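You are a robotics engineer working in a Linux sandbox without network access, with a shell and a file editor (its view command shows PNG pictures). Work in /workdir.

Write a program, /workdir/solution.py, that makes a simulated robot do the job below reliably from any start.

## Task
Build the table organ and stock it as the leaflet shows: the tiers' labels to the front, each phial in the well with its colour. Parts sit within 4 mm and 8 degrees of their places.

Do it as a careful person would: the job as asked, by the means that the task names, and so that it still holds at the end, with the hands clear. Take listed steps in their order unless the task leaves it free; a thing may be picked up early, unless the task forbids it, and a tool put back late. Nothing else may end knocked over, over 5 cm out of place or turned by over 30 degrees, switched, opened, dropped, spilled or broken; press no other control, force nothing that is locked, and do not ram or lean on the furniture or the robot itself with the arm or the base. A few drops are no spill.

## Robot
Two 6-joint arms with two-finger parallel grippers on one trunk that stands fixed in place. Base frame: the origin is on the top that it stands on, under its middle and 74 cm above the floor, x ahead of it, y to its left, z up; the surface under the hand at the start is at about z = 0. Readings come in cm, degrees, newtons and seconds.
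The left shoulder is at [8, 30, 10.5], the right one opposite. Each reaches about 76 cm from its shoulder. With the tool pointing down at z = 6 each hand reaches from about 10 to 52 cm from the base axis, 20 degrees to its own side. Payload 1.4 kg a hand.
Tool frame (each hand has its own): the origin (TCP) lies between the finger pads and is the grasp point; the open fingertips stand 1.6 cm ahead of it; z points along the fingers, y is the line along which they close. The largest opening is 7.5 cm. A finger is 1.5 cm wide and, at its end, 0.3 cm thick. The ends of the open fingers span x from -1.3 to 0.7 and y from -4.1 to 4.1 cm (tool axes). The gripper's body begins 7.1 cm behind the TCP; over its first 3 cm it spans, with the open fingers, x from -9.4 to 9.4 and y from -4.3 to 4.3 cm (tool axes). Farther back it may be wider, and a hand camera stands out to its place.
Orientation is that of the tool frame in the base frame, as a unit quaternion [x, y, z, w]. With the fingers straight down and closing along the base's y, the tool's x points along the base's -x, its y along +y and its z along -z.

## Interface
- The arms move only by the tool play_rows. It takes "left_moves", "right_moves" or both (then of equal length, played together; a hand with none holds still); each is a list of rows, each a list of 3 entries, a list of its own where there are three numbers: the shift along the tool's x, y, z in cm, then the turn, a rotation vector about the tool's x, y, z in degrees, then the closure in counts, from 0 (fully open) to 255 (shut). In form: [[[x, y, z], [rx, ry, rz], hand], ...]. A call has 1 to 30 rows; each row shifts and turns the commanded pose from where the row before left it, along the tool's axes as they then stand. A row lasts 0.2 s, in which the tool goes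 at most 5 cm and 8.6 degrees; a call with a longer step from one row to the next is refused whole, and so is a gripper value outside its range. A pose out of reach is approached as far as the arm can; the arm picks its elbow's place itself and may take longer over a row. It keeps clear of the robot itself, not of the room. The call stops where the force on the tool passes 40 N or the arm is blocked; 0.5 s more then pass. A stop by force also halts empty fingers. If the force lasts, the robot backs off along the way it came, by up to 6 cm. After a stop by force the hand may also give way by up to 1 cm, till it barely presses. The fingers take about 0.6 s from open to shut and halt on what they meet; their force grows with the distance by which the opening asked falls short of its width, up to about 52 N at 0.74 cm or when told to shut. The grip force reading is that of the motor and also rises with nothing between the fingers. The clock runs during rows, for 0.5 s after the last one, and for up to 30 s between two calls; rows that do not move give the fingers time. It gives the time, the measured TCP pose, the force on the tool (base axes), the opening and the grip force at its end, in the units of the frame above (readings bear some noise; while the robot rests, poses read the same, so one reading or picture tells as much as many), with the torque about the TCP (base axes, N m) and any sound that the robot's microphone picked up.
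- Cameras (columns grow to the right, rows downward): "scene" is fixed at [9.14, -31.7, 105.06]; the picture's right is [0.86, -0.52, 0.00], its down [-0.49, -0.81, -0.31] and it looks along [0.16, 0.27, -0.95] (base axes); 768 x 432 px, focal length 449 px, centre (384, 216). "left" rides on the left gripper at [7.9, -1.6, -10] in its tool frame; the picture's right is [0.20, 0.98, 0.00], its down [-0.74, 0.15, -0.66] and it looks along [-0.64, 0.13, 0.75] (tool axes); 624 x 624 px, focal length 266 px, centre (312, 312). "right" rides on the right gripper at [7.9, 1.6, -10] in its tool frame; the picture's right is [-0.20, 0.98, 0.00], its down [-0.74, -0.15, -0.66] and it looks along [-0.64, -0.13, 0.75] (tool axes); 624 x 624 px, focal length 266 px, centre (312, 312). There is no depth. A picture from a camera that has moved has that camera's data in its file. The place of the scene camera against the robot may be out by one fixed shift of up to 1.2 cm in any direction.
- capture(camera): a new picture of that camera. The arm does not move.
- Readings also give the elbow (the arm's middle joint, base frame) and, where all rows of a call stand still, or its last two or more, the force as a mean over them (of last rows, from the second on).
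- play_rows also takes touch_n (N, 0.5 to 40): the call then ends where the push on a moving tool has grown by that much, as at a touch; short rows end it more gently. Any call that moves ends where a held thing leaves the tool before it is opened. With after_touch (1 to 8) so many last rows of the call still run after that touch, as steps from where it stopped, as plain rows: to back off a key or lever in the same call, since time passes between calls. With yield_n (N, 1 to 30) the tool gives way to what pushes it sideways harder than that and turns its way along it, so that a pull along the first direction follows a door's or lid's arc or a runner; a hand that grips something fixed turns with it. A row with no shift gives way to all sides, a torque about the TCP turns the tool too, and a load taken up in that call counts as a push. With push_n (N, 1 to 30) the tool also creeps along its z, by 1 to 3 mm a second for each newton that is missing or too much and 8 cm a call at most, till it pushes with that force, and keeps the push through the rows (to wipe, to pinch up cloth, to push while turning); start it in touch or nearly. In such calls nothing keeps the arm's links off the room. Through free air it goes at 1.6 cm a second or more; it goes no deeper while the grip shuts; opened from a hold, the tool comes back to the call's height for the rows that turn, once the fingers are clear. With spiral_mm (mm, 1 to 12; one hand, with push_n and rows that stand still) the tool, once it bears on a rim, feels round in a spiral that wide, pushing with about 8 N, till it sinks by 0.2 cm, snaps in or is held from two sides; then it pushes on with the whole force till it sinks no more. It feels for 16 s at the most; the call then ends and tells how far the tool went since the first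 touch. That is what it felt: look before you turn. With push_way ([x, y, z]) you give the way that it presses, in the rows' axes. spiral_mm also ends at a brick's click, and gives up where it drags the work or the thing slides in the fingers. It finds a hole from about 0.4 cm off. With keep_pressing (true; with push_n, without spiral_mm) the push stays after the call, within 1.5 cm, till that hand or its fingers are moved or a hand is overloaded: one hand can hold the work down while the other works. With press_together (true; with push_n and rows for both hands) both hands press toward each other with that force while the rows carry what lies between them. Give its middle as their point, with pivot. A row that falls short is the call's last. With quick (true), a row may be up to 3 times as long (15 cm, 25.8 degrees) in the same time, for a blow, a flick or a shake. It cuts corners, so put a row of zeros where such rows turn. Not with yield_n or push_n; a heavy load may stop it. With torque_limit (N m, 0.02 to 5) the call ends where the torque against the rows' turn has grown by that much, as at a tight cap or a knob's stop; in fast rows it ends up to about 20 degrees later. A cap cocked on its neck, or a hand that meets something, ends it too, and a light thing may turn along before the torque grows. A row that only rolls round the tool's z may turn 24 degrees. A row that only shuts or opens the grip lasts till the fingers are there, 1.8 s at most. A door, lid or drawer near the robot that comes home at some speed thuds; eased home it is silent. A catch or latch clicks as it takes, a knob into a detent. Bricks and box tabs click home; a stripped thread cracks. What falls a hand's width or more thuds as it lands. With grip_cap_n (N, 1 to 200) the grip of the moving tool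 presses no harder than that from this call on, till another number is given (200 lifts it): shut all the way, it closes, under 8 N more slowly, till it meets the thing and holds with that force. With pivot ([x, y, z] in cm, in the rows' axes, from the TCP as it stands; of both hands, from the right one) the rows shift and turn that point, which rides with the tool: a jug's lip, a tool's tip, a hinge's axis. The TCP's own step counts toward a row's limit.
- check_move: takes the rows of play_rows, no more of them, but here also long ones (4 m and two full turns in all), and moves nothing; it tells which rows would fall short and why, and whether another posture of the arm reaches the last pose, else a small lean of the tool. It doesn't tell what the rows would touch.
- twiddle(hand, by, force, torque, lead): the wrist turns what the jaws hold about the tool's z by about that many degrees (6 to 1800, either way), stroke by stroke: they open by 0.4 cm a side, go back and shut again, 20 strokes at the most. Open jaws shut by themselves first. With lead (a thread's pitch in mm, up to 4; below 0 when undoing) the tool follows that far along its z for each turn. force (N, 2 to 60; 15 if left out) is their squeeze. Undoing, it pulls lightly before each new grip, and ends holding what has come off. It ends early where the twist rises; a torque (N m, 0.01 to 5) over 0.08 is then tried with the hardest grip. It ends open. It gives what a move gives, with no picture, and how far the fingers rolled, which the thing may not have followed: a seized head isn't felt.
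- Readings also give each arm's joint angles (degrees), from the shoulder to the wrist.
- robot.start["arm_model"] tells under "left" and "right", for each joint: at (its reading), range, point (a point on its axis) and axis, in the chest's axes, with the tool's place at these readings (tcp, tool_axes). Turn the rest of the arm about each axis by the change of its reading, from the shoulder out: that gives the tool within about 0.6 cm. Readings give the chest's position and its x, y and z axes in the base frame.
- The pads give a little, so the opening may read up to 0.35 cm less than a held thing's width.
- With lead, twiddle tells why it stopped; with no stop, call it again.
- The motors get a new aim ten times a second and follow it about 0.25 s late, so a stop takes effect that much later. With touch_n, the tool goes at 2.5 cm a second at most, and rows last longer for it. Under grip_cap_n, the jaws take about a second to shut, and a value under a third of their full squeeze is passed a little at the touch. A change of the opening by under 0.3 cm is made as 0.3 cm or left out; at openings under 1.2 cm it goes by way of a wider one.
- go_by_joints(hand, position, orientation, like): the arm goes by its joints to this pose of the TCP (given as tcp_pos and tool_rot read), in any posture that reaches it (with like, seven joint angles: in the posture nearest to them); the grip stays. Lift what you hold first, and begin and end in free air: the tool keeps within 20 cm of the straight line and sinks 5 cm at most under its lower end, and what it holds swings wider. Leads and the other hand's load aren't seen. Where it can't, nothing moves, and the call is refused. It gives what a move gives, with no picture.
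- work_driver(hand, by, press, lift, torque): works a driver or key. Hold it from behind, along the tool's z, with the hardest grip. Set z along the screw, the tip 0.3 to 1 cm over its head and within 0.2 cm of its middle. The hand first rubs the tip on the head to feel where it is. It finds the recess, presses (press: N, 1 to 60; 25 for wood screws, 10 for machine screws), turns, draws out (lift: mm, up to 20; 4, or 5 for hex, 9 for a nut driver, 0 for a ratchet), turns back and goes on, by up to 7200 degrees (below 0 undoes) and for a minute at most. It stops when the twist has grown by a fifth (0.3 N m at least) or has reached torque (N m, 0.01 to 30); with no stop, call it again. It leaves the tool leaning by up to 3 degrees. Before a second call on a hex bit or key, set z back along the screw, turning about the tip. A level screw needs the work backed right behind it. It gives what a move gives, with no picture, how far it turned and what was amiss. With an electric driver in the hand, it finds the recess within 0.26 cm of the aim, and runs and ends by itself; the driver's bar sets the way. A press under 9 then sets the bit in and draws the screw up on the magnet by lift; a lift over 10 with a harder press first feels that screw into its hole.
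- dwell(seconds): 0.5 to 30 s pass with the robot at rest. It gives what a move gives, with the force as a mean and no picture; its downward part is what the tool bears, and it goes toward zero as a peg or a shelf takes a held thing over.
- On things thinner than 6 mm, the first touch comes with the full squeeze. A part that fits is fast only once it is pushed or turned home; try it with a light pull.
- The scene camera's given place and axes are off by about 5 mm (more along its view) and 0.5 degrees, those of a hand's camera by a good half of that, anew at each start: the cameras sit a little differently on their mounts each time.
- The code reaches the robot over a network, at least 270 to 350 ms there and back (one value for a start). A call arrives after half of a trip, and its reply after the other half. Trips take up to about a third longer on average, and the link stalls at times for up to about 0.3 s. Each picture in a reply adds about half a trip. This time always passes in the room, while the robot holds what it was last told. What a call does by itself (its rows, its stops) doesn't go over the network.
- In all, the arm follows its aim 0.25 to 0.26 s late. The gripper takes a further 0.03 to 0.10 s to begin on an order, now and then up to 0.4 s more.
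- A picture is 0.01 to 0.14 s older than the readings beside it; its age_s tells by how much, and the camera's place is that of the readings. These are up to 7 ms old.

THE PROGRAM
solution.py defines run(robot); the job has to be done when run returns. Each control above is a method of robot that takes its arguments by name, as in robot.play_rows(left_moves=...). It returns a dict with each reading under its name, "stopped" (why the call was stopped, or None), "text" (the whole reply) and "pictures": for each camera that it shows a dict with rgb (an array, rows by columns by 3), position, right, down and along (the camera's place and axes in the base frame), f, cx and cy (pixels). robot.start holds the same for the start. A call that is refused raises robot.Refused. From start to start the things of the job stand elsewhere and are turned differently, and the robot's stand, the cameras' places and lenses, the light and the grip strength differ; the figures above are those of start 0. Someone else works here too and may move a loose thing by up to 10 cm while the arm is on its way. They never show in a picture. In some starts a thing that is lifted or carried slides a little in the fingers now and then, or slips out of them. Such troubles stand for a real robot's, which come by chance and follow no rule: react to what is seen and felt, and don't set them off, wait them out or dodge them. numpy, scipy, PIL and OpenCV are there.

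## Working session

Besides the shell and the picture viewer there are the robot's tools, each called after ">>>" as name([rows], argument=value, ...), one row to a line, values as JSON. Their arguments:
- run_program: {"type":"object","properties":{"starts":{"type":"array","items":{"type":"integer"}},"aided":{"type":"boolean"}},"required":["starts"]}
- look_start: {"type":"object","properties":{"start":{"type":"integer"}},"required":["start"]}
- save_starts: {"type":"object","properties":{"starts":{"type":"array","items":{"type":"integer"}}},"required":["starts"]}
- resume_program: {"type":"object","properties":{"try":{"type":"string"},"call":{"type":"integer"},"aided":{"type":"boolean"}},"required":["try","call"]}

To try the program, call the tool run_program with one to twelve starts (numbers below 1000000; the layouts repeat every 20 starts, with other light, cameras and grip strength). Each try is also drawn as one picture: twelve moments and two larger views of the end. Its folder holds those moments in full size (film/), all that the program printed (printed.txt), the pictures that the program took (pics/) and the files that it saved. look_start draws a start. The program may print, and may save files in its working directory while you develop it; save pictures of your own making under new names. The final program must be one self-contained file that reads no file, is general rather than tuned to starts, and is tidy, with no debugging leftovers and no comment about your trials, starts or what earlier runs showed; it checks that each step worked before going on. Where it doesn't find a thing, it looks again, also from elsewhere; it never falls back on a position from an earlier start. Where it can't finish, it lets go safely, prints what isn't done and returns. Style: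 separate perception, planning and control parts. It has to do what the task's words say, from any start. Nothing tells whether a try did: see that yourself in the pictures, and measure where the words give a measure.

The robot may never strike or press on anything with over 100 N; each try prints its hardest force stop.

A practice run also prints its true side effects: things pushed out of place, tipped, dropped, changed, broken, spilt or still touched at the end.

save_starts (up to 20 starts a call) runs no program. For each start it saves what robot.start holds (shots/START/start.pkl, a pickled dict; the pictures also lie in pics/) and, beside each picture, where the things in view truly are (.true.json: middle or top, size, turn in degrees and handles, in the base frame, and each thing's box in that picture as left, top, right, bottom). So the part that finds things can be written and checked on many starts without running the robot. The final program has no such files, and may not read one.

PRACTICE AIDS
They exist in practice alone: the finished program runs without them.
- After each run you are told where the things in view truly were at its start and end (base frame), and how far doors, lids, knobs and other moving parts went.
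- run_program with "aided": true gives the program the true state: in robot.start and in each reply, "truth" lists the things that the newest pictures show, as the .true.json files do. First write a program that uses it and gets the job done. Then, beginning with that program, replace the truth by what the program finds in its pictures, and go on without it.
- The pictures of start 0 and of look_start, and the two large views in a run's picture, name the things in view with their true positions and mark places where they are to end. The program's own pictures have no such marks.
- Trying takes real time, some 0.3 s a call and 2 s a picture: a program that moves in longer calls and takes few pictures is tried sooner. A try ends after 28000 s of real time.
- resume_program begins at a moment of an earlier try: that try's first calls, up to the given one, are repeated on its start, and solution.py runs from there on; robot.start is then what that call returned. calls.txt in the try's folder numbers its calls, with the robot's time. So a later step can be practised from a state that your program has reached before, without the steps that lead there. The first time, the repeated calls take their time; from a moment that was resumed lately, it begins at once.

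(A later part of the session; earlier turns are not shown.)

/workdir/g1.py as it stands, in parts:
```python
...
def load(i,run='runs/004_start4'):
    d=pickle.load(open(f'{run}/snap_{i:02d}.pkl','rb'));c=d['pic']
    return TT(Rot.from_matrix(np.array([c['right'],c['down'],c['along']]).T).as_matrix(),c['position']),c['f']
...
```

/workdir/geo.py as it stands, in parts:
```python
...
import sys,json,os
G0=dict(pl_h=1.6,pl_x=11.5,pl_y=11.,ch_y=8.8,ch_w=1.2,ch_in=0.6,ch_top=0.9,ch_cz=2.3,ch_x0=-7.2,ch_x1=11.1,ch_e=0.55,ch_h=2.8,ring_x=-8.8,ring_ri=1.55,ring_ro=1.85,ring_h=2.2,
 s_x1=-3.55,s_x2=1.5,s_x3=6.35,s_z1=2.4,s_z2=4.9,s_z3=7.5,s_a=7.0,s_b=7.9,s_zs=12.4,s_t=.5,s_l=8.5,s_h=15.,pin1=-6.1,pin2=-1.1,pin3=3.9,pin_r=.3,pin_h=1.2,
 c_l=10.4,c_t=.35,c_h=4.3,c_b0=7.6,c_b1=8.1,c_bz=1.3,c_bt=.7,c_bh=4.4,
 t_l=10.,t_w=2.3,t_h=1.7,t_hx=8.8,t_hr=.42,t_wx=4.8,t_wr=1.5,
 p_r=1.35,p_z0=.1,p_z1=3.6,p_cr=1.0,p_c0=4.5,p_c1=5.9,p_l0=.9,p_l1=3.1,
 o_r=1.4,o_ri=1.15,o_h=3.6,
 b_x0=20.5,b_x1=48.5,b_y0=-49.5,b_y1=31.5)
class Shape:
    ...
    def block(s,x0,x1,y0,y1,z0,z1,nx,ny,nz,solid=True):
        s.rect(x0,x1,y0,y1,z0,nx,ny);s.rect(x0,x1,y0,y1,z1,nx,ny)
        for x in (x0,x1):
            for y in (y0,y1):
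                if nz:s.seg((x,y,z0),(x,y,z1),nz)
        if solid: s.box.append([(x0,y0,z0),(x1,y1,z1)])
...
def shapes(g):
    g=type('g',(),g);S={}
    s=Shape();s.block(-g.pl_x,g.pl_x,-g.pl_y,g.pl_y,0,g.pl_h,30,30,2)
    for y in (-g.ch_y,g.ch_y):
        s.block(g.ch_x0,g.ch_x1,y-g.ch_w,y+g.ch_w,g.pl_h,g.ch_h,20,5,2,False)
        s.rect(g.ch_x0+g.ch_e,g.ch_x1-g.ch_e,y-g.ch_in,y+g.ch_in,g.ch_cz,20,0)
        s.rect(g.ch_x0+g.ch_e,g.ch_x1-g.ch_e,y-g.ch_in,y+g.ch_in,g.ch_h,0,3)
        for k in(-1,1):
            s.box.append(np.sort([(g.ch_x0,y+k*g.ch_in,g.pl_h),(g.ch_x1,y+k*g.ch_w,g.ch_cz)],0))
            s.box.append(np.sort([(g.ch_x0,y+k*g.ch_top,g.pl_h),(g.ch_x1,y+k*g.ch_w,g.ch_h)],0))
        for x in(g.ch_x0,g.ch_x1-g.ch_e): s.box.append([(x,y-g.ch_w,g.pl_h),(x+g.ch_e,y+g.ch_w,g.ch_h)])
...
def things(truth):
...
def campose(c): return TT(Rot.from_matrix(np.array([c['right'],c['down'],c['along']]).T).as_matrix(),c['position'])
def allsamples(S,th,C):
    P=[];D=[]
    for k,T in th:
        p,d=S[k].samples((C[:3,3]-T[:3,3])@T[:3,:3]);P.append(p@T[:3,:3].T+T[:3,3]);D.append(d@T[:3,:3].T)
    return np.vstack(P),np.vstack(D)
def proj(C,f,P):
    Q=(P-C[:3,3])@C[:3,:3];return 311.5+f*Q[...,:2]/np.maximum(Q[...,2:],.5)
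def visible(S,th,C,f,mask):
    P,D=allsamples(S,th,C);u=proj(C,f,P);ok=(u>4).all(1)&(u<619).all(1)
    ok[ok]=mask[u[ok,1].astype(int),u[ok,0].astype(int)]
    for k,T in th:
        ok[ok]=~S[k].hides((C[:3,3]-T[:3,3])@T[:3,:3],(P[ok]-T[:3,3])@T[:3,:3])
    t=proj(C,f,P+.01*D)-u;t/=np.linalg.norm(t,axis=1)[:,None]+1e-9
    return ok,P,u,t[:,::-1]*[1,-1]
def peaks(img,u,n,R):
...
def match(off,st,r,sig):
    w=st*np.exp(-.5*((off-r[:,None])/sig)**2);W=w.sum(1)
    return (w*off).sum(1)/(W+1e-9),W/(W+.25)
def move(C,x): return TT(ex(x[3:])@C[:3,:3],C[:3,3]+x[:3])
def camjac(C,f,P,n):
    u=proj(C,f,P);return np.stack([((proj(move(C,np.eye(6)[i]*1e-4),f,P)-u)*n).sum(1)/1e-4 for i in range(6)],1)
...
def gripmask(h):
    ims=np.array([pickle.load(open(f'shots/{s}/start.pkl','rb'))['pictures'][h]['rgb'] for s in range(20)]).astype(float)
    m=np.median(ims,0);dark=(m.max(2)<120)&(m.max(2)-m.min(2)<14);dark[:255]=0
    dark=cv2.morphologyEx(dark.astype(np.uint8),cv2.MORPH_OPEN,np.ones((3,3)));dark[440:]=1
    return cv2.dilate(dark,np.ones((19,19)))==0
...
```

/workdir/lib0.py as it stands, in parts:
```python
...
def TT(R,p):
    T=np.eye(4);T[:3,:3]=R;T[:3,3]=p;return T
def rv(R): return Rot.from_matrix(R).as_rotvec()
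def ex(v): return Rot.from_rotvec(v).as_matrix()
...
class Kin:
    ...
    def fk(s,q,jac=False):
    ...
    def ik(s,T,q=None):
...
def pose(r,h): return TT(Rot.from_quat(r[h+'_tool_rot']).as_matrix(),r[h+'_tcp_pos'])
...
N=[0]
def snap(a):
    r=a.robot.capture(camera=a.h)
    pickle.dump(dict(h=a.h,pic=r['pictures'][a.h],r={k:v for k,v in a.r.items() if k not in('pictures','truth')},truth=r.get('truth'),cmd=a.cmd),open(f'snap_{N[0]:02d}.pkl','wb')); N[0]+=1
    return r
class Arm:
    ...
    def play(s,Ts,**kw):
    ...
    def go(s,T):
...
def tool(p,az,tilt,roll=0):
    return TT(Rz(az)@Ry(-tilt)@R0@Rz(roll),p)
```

View /workdir/v/NOROT.png

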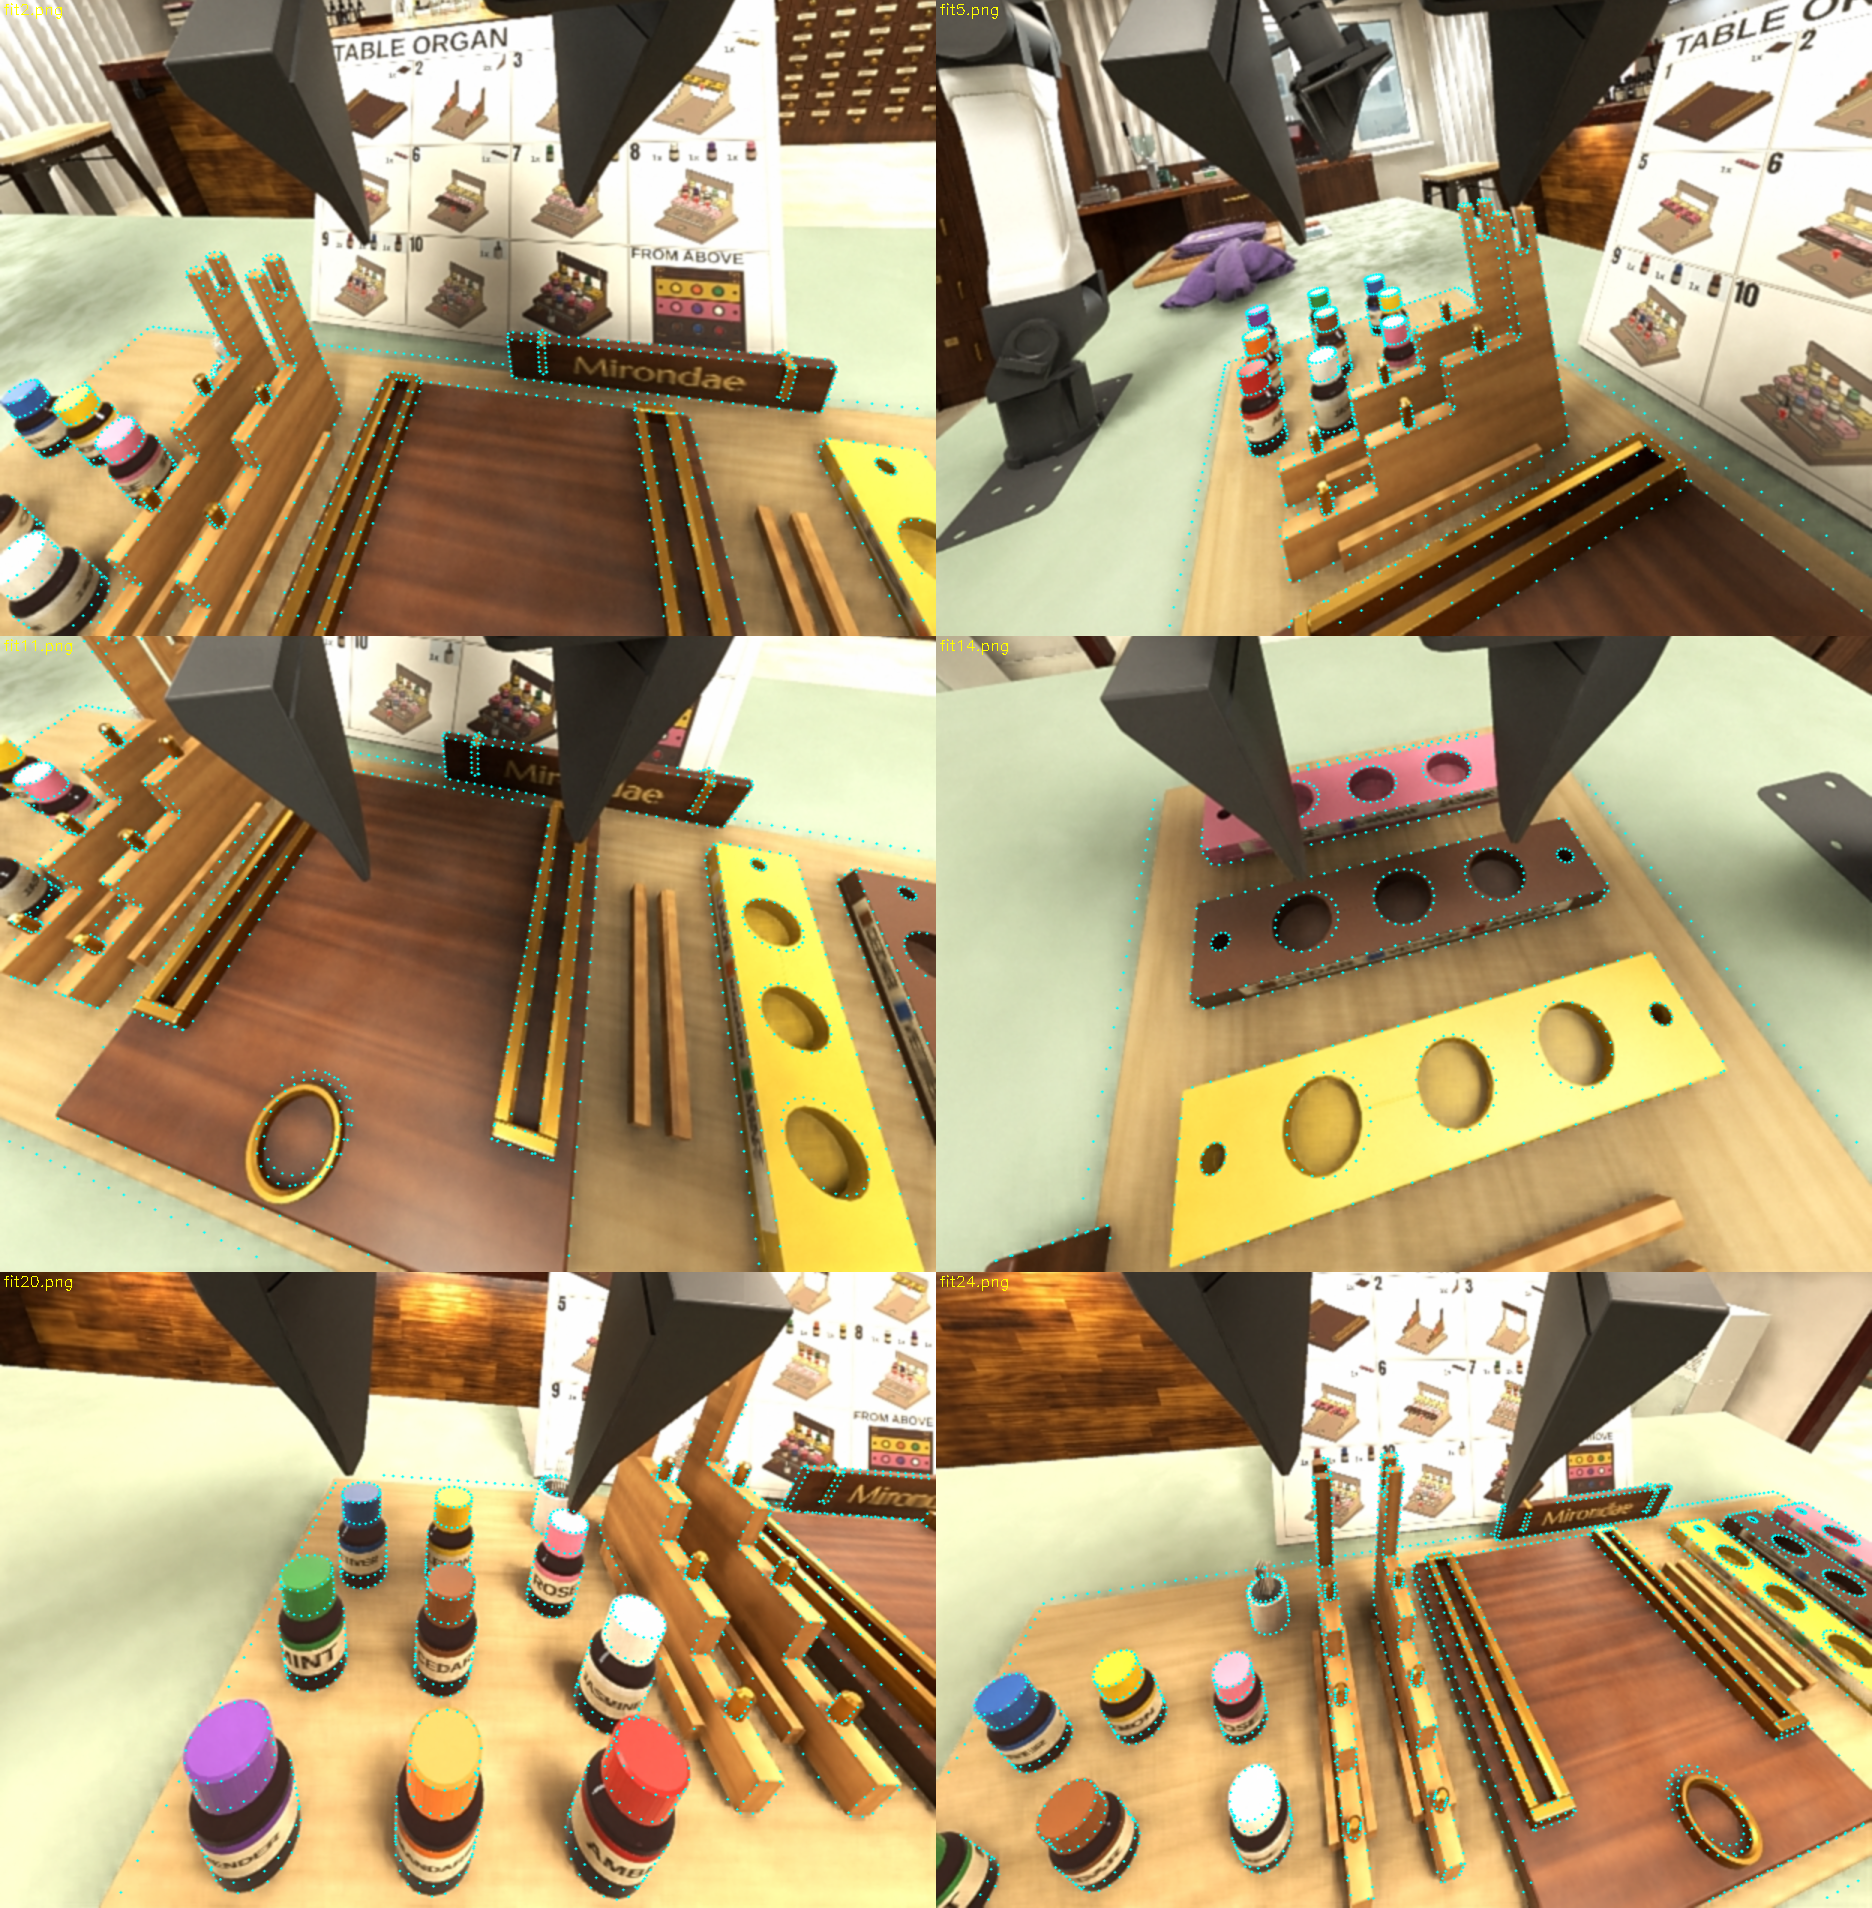

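```bash
cd /workdir; python3 - <<'E'
s=open('geo.py').read()
s=s.replace("pl_x=11.5,","pl_x0=-11.5,pl_x1=11.3,").replace("s.block(-g.pl_x,g.pl_x,","s.block(g.pl_x0,g.pl_x1,").replace("ring_x=-8.8","ring_x=-9.1").replace("b_x0=20.5,b_x1=48.5,b_y0=-49.5,b_y1=31.5","b_x0=21.,b_x1=48.,b_y0=-49.2,b_y1=31.8,k1=0.,df=0.,cx=0.,cy=0.").replace("ch_x0=-7.2","ch_x0=-7.1")
open('geo.py','w').write(s)
E
cat > ba.py <<'E'
from geo import *
g=json.load(open('G.json')) if os.path.exists('G.json') else dict(G0)
M={h:gripmask(h) for h in('left','right')};V=[]
for run in sys.argv[1:]:
    cams=pickle.load(open(f'{run}/cams.pkl','rb'));th=things(pickle.load(open(f'{run}/snap_00.pkl','rb'))['truth'])
    for i,C in cams.items():
        if run.endswith('004_start4') and i==21: continue
        d=pickle.load(open(f'{run}/snap_{i:02d}.pkl','rb'));V.append(dict(img=cv2.GaussianBlur(d['pic']['rgb'].astype(np.float32),(0,0),.6),C=C,f=d['pic']['f'],m=M[d['h']],th=th,run=run,i=i))
keys=[k for k in g if k not in('ch_top',)];K=len(keys)
def pj(g,C,f,P):
    v=(proj(C,f,P)-311.5)/f;return 311.5+np.array([g['cx'],g['cy']])*10+v*f*(1+g['df']*.1+g['k1']*.1*(v**2).sum(1)[:,None])
for sig in(3,3,2,2,1.5,1.5,1,1,1,.7,.7,.7):
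    S=shapes(g);Sp=[shapes({**g,k:g[k]+1e-3}) for k in keys];H=np.eye(K)*30;b=np.array([30*(G0[k]-g[k]) for k in keys])*0.;st_=[]
    for v in V:
        C,f,th=v['C'],v['f'],v['th'];ok,P,u,n=visible(S,th,C,f,v['m']);P,n=P[ok],n[ok];u=pj(g,C,f,P)
        off,st=peaks(v['img'],u,n,int(2.5*sig+2));m,w=match(off,st,np.zeros(len(u)),sig);Jc=camjac(C,f,P,n)
        Jg=np.stack([((pj({**g,k:g[k]+1e-3},C,f,allsamples(s,th,C)[0][ok])-u)*n).sum(1)/1e-3 for k,s in zip(keys,Sp)],1)
        A=np.linalg.inv(Jc.T@(Jc*w[:,None])+np.diag([4,4,4,1e3,1e3,1e3]));B=Jc.T@(Jg*w[:,None]);c=Jc.T@(w*m)
        H+=Jg.T@(Jg*w[:,None])-B.T@A@B;b+=Jg.T@(w*m)-B.T@A@c;st_.append((A,B,c,w.mean(),np.sqrt((w*m*m).sum()/w.sum())))
    x=np.linalg.solve(H,b)*1.3
    for v,(A,B,c,_,_) in zip(V,st_): v['C']=move(v['C'],A@(c*1.3-B@x))
    for k,d in zip(keys,x): g[k]+=d
    print(sig,np.mean([s[3] for s in st_]).round(3),np.mean([s[4] for s in st_]).round(3),np.abs(x).max().round(3))
print(' '.join(f'{k}={g[k]:.2f}' for k in keys));json.dump(g,open('G.json','w'))
for run in sys.argv[1:]: pickle.dump({v['i']:v['C'] for v in V if v['run']==run},open(f'{run}/cams.pkl','wb'))
E
time python3 ba.py runs/004_start4
```

```text
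3 0.807 1.08 0.288
3 0.816 0.793 0.085
2 0.788 0.588 0.114
2 0.79 0.531 0.097
1.5 0.771 0.444 0.05
1.5 0.773 0.415 0.189
1 0.747 0.36 0.058
1 0.748 0.344 0.041
1 0.748 0.343 0.04
0.7 0.723 0.321 0.218
0.7 0.723 0.316 0.007
0.7 0.724 0.316 0.004
pl_h=1.55 pl_x0=-11.45 pl_x1=11.40 pl_y=10.94 ch_y=8.80 ch_w=1.24 ch_in=0.55 ch_cz=2.55 ch_x0=-7.10 ch_x1=11.10 ch_e=0.54 ch_h=2.73 ring_x=-9.19 ring_ri=1.54 ring_ro=1.69 ring_h=2.32 s_x1=-3.59 s_x2=1.43 s_x3=6.34 s_z1=2.35 s_z2=4.95 s_z3=7.54 s_a=6.94 s_b=7.89 s_zs=12.47 s_t=0.49 s_l=8.47 s_h=14.93 pin1=-6.19 pin2=-1.19 pin3=3.81 pin_r=0.33 pin_h=1.21 c_l=10.36 c_t=0.36 c_h=4.29 c_b0=7.57 c_b1=8.14 c_bz=1.35 c_bt=0.66 c_bh=4.32 t_l=9.99 t_w=2.30 t_h=1.63 t_hx=8.80 t_hr=0.40 t_wx=5.00 t_wr=1.41 p_r=1.34 p_z0=0.11 p_z1=3.61 p_cr=1.05 p_c0=4.27 p_c1=5.91 p_l0=1.22 p_l1=3.10 o_r=1.40 o_ri=1.15 o_h=3.37 b_x0=21.06 b_x1=47.84 b_y0=-48.28 b_y1=31.91 k1=-0.00 df=-0.01 cx=0.02 cy=0.03
real	0m24.471s
user	0m44.080s
sys	0m0.400s
```

```bash
cd /workdir; cat > ke.py <<'E'
from geo import *
from scipy.optimize import least_squares
np.set_printoptions(suppress=True,linewidth=200)
run=sys.argv[1];st=pickle.load(open(f"shots/{int(run.split('start')[-1])%20}/start.pkl",'rb'));cams=pickle.load(open(f'{run}/cams.pkl','rb'))
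for h in('right','left'):
    k=Kin(st,h);D=[]
    for i,C in cams.items():
        d=pickle.load(open(f'{run}/snap_{i:02d}.pkl','rb'))
        if d['h']!=h: continue
        T=pose(d['r'],h);X=np.linalg.inv(T)@campose(d['pic']);q=np.array(d['r'][h+'_joint angles'])[J]
        F=np.linalg.inv(T)@k.fk(q)
        D.append((i,q,T,campose(d['pic']),C,X,F))
    X=np.array([d[5] for d in D]);print(h,'mount',X[:,:3,3].mean(0).round(3),X[:,:3,3].std(0).round(3),np.degrees([rv(X[0,:3,:3].T@x[:3,:3]) for x in X]).std(0).round(3),'fk vs reading',np.array([d[6][:3,3] for d in D]).mean(0).round(2),np.array([d[6][:3,3] for d in D]).std(0).round(3))
    X0=TT(Rot.from_matrix(X[:,:3,:3]).mean().as_matrix(),X[:,:3,3].mean(0))
    for i,q,T,C0,C,_,_ in D:
        qa,_=k.ik(C0@np.linalg.inv(X0),q);qb,_=k.ik(C@np.linalg.inv(X0),q);Tt=C@np.linalg.inv(X0)
        print(i,q,'dq',(qb-qa).round(2),'tcp err',(Tt[:3,3]-T[:3,3]).round(2))
    def res(x):
        o=[]
        for i,q,T,C0,C,_,_ in D:
            qa,_=k.ik(C0@np.linalg.inv(X0),q)
            E=np.linalg.inv(C)@TT(ex(x[15:18]*.01),x[12:15])@k.fk(qa+x[:6])@X0@TT(ex(x[9:12]*.01),x[6:9]);o.append(np.r_[E[:3,3],np.degrees(rv(E[:3,:3]))*.35])
        return np.r_[np.ravel(o),x[:6]*.02,x[6:9]*.2,x[9:12]*.1,x[12:]*float(sys.argv[2])]
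    s=least_squares(res,np.zeros(18),diff_step=None,x_scale=1,jac='3-point',max_nfev=8);print(s.x.round(2));r=s.fun[:-18].reshape(-1,6)/[1,1,1,.35,.35,.35];print('rms',r.std(0).round(3))
E
python3 ke.py runs/004_start4 10;python3 ke.py runs/004_start4 .1 | grep -A1 "^\["
```

```text
right mount [ 7.869  1.653 -9.936] [0.033 0.03  0.016] [0.045 0.058 0.043] fk vs reading [-0.   -0.01 -0.  ] [0.024 0.021 0.028]
1 [ 0.   1.1 81.  78.1 90.  -0.2] dq [-0.78 -1.78  0.45  0.44 -2.21  1.82] tcp err [-0.65  0.4   0.64]
2 [32.7 16.2 59.7 79.4 93.1  7. ] dq [ 0.24 -2.22  1.91 -0.19 -1.34  2.56] tcp err [-1.09  0.18  0.45]
3 [27.6 24.  55.2 71.1 91.7  2.3] dq [-0.02 -2.54  2.73 -0.59 -1.46  2.29] tcp err [-1.04  0.14  0.42]
4 [ 36.8   5.3  75.6  64.3  69.5 -26.6] dq [-0.65 -2.37  2.06  0.3  -1.46  1.73] tcp err [-1.03 -0.67  0.3 ]
5 [ 36.4   3.5  91.1  49.6  61.  -33.9] dq [-0.79 -2.42  2.14  0.59 -1.65  1.25] tcp err [-1.04 -0.78  0.25]
6 [ 49.7 -10.6 117.3  33.9  83.   -8. ] dq [ 0.16 -2.93  2.18  0.52 -1.03  2.14] tcp err [-1.2  -0.64  0.12]
7 [ 38.7  17.3  82.5  74.   82.4 -50.5] dq [-0.6  -2.14  1.73  0.2  -1.31  1.9 ] tcp err [-0.8  -0.48  0.45]
8 [22.1 22.  83.9 74.  89.9 21.7] dq [-0.13 -1.93  1.16 -0.18 -1.51  2.41] tcp err [-0.49  0.39  0.63]
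9 [32.  14.2 94.4 71.5 89.7 31.5] dq [-0.03 -1.75  0.83  0.11 -1.37  2.65] tcp err [-0.54  0.36  0.6 ]
10 [19.2 30.2 71.  69.5 93.2 19.1] dq [-0.37 -2.09  1.82 -0.46 -1.64  2.36] tcp err [-0.54  0.25  0.62]
11 [29.7 21.4 75.9 82.6 90.2 -0.3] dq [-0.35 -1.98  1.38 -0.15 -1.44  2.51] tcp err [-0.66  0.12  0.53]
12 [ 12.2   3.4  96.4  80.8 105.1  92.2] dq [-0.08 -0.41 -1.01  0.51 -1.6   2.6 ] tcp err [0.25 0.55 0.61]
13 [ 17.2   4.1 103.8  76.5 119.8  98. ] dq [ 0.02 -0.57 -0.44  0.22 -1.64  2.9 ] tcp err [0.15 0.58 0.3 ]
14 [-20.5   6.1 103.8  70.   90.1  69.6] dq [-0.86 -0.4  -1.22  0.6  -2.06  1.83] tcp err [0.56 0.08 0.88]
15 [-0.1 15.7 87.8 76.4 90.   0.1] dq [-0.98 -1.73  0.5   0.21 -2.02  1.84] tcp err [-0.34  0.24  0.67]
16 [  2.8   0.8 104.1  72.4  70.6 -81.3] dq [-2.66 -1.25  0.07  1.45 -1.87 -0.01] tcp err [-0.53 -0.74  0.63]
17 [  4.2  -0.7 109.9  64.6  56.  -78.9] dq [-2.89 -1.19  0.33  1.99 -1.99 -0.73] tcp err [-0.54 -0.89  0.54]
18 [-12.6 -10.   91.4  79.3  85.9 -12.3] dq [-1.75 -1.42 -0.19  0.84 -2.84  0.94] tcp err [-0.58  0.33  0.63]
[-0.86 -1.02  1.42 -1.09 -1.45  1.86  0.26  0.2  -0.85  0.32  0.55  0.35 -0.01 -0.01 -0.    0.   -0.   -0.  ]
rms [0.195 0.175 0.108 0.321 0.222 0.22 ]
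left mount [ 7.816 -1.617 -9.966] [0.025 0.026 0.014] [0.036 0.051 0.036] fk vs reading [-0.01 -0.03  0.  ] [0.025 0.022 0.022]
0 [ 0.1  1.3 81.3 77.8 90.1  0.2] dq [ 0.13  0.26 -0.01  0.7  -1.27 -0.95] tcp err [-0.25 -0.4  -0.16]
19 [12.5 13.2 81.5 65.4 90.8  2.4] dq [ 0.03  0.48 -0.41  1.02 -1.08 -1.05] tcp err [-0.29 -0.19 -0.15]
20 [ 19.3 -16.9 116.   56.5  93.8   8.4] dq [ 0.06  0.3   0.09  0.56 -0.95 -0.98] tcp err [-0.32 -0.14 -0.24]
22 [19.1 11.6 66.  77.4 89.6 -0.5] dq [-0.12  0.28 -0.04  0.88 -1.   -1.09] tcp err [-0.29 -0.03 -0.22]
23 [32.2 23.4 48.8 77.9 93.4  6.1] dq [-0.08  0.42 -0.3   1.07 -1.05 -1.28] tcp err [-0.31  0.02 -0.3 ]
24 [41.  12.5 63.7 84.5 95.1 15.2] dq [-0.15  0.26  0.1   0.73 -0.95 -1.21] tcp err [-0.29  0.11 -0.23]
25 [ 52.1  -5.2  92.9  71.  102.9  29.5] dq [ 0.16  0.28  0.23  0.63 -0.89 -1.22] tcp err [-0.37  0.1  -0.33]
26 [49.3 22.6 51.6 71.1 84.2 -8.7] dq [-0.06 -0.24  0.96  0.5  -0.85 -1.43] tcp err [-0.33  0.31 -0.46]
27 [ 12.6 -10.5  92.1  78.9  94.2  11.8] dq [ 0.35  0.26  0.06  0.61 -1.02 -0.87] tcp err [-0.31 -0.33 -0.17]
[-0.49  0.18  0.06  0.94 -1.04 -1.5  -0.28 -0.06  0.02 -0.12 -0.36 -0.09  0.    0.   -0.   -0.   -0.   -0.  ]
rms [0.06  0.065 0.042 0.091 0.114 0.132]
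[-0.32  0.67  0.3  -0.87 -1.97  2.41  0.18  0.19 -0.8   0.16  0.28  0.18 -0.07 -0.63 -0.29 -0.41 -1.75 -0.07]
rms [0.032 0.038 0.036 0.13  0.117 0.079]
--
[-0.27  0.25  0.18  0.93 -1.2  -1.18 -0.18 -0.05 -0.2   0.12 -0.16  0.02  0.43  0.07 -0.24  0.06 -0.73 -0.12]
rms [0.032 0.024 0.026 0.069 0.107 0.063]
```

```bash
cd /workdir; python3 - <<'E'
import pickle,cv2,numpy as np
ims=[]
for i in (27,29,31,18):
    im=pickle.load(open(f'runs/004_start4/snap_{i:02d}.pkl','rb'))['pic']['rgb'][::-1,::-1,::-1][80:380,60:560]
    im=(255*(np.clip(im/170,0,1))**.6).astype(np.uint8)
    ims.append(cv2.resize(im,None,fx=2,fy=2,interpolation=cv2.INTER_CUBIC))
cv2.imwrite('v/a.png',np.vstack([np.hstack(ims[:2]),np.hstack(ims[2:])]))
E
```

```text
(no output)
```

View /workdir/v/a.png

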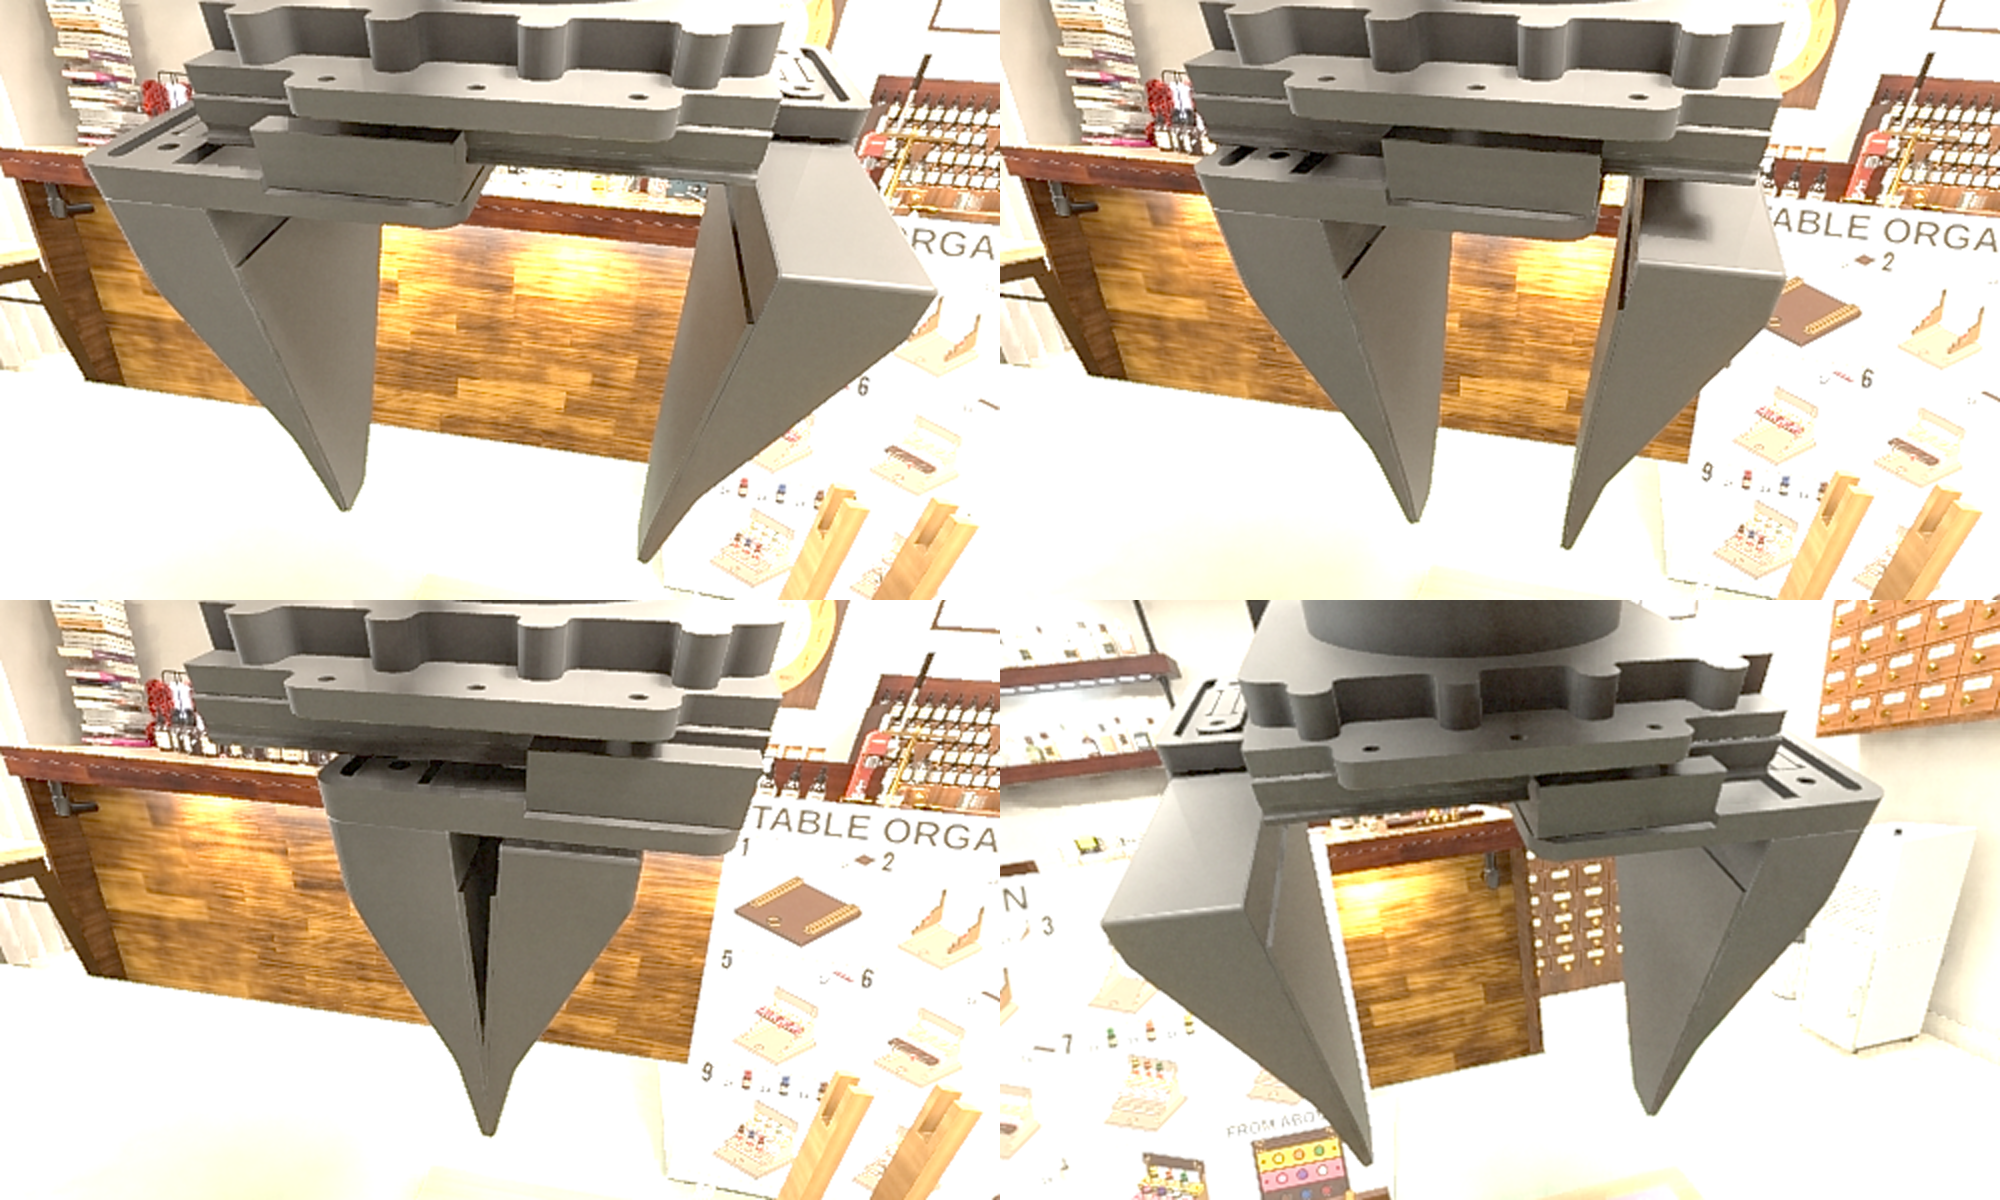

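```bash
cd /workdir; cat lib0.py > solution.py; cat >> solution.py <<'E'
def run(robot):
    L,R=Arm(robot,'left'),Arm(robot,'right')
    def v(a,*p):
        if a.go(tool(*p)):
            print(N[0],p);snap(a)
    v(L,(36,30,22),0,20)
    v(R,(36,-30,22),0,20)
    v(R,(28,-15,24),20,25)
    v(R,(34,-2,27),60,40)
    v(R,(26,-8,14),20,20)
    v(R,(36,-16,10),0,0)
    v(R,(34,-24,14),-80,15)
    v(R,(30,-40,14),-20,15)
    v(R,(34,-27,12),85,20)
    v(R,(30,-35,22),0,20)
    v(L,(30,22,14),-10,25)
    v(L,(30,22,14),60,15)
    v(L,(32,24,14),-90,15)
    v(L,(32,12,26),-25,25)
    v(L,(34,-4,27),-55,45)
    v(L,(34,-10,22),-55,45)
    v(L,(25,12,23),-20,25)
    v(L,(30,32,16),20,25)
    for a in (L,R):
        for g in (100,180,255,0):
            a.g=g;a.play([a.cmd]*4);snap(a)
    L.go(tool((26,32,24),0,25))
    L.go(tool((28,15,24),-20,25));L.go(tool((27,8,24),-20,25))
    R.go(tool((28,-20,30),60,50))
    for p in [((27,-4,38),80,62),((25,-8,36),80,62)]:
        v(R,*p)
    for p in [((27,8,24),-20,25,70),((27,8,24),-20,25,-60),((27,8,24),-20,25,25)]:
        L.go(tool(*p));snap(R)
        pickle.dump(L.r,open(f'other_{N[0]-1}.pkl','wb'))
E
```

```text
(no output)
```

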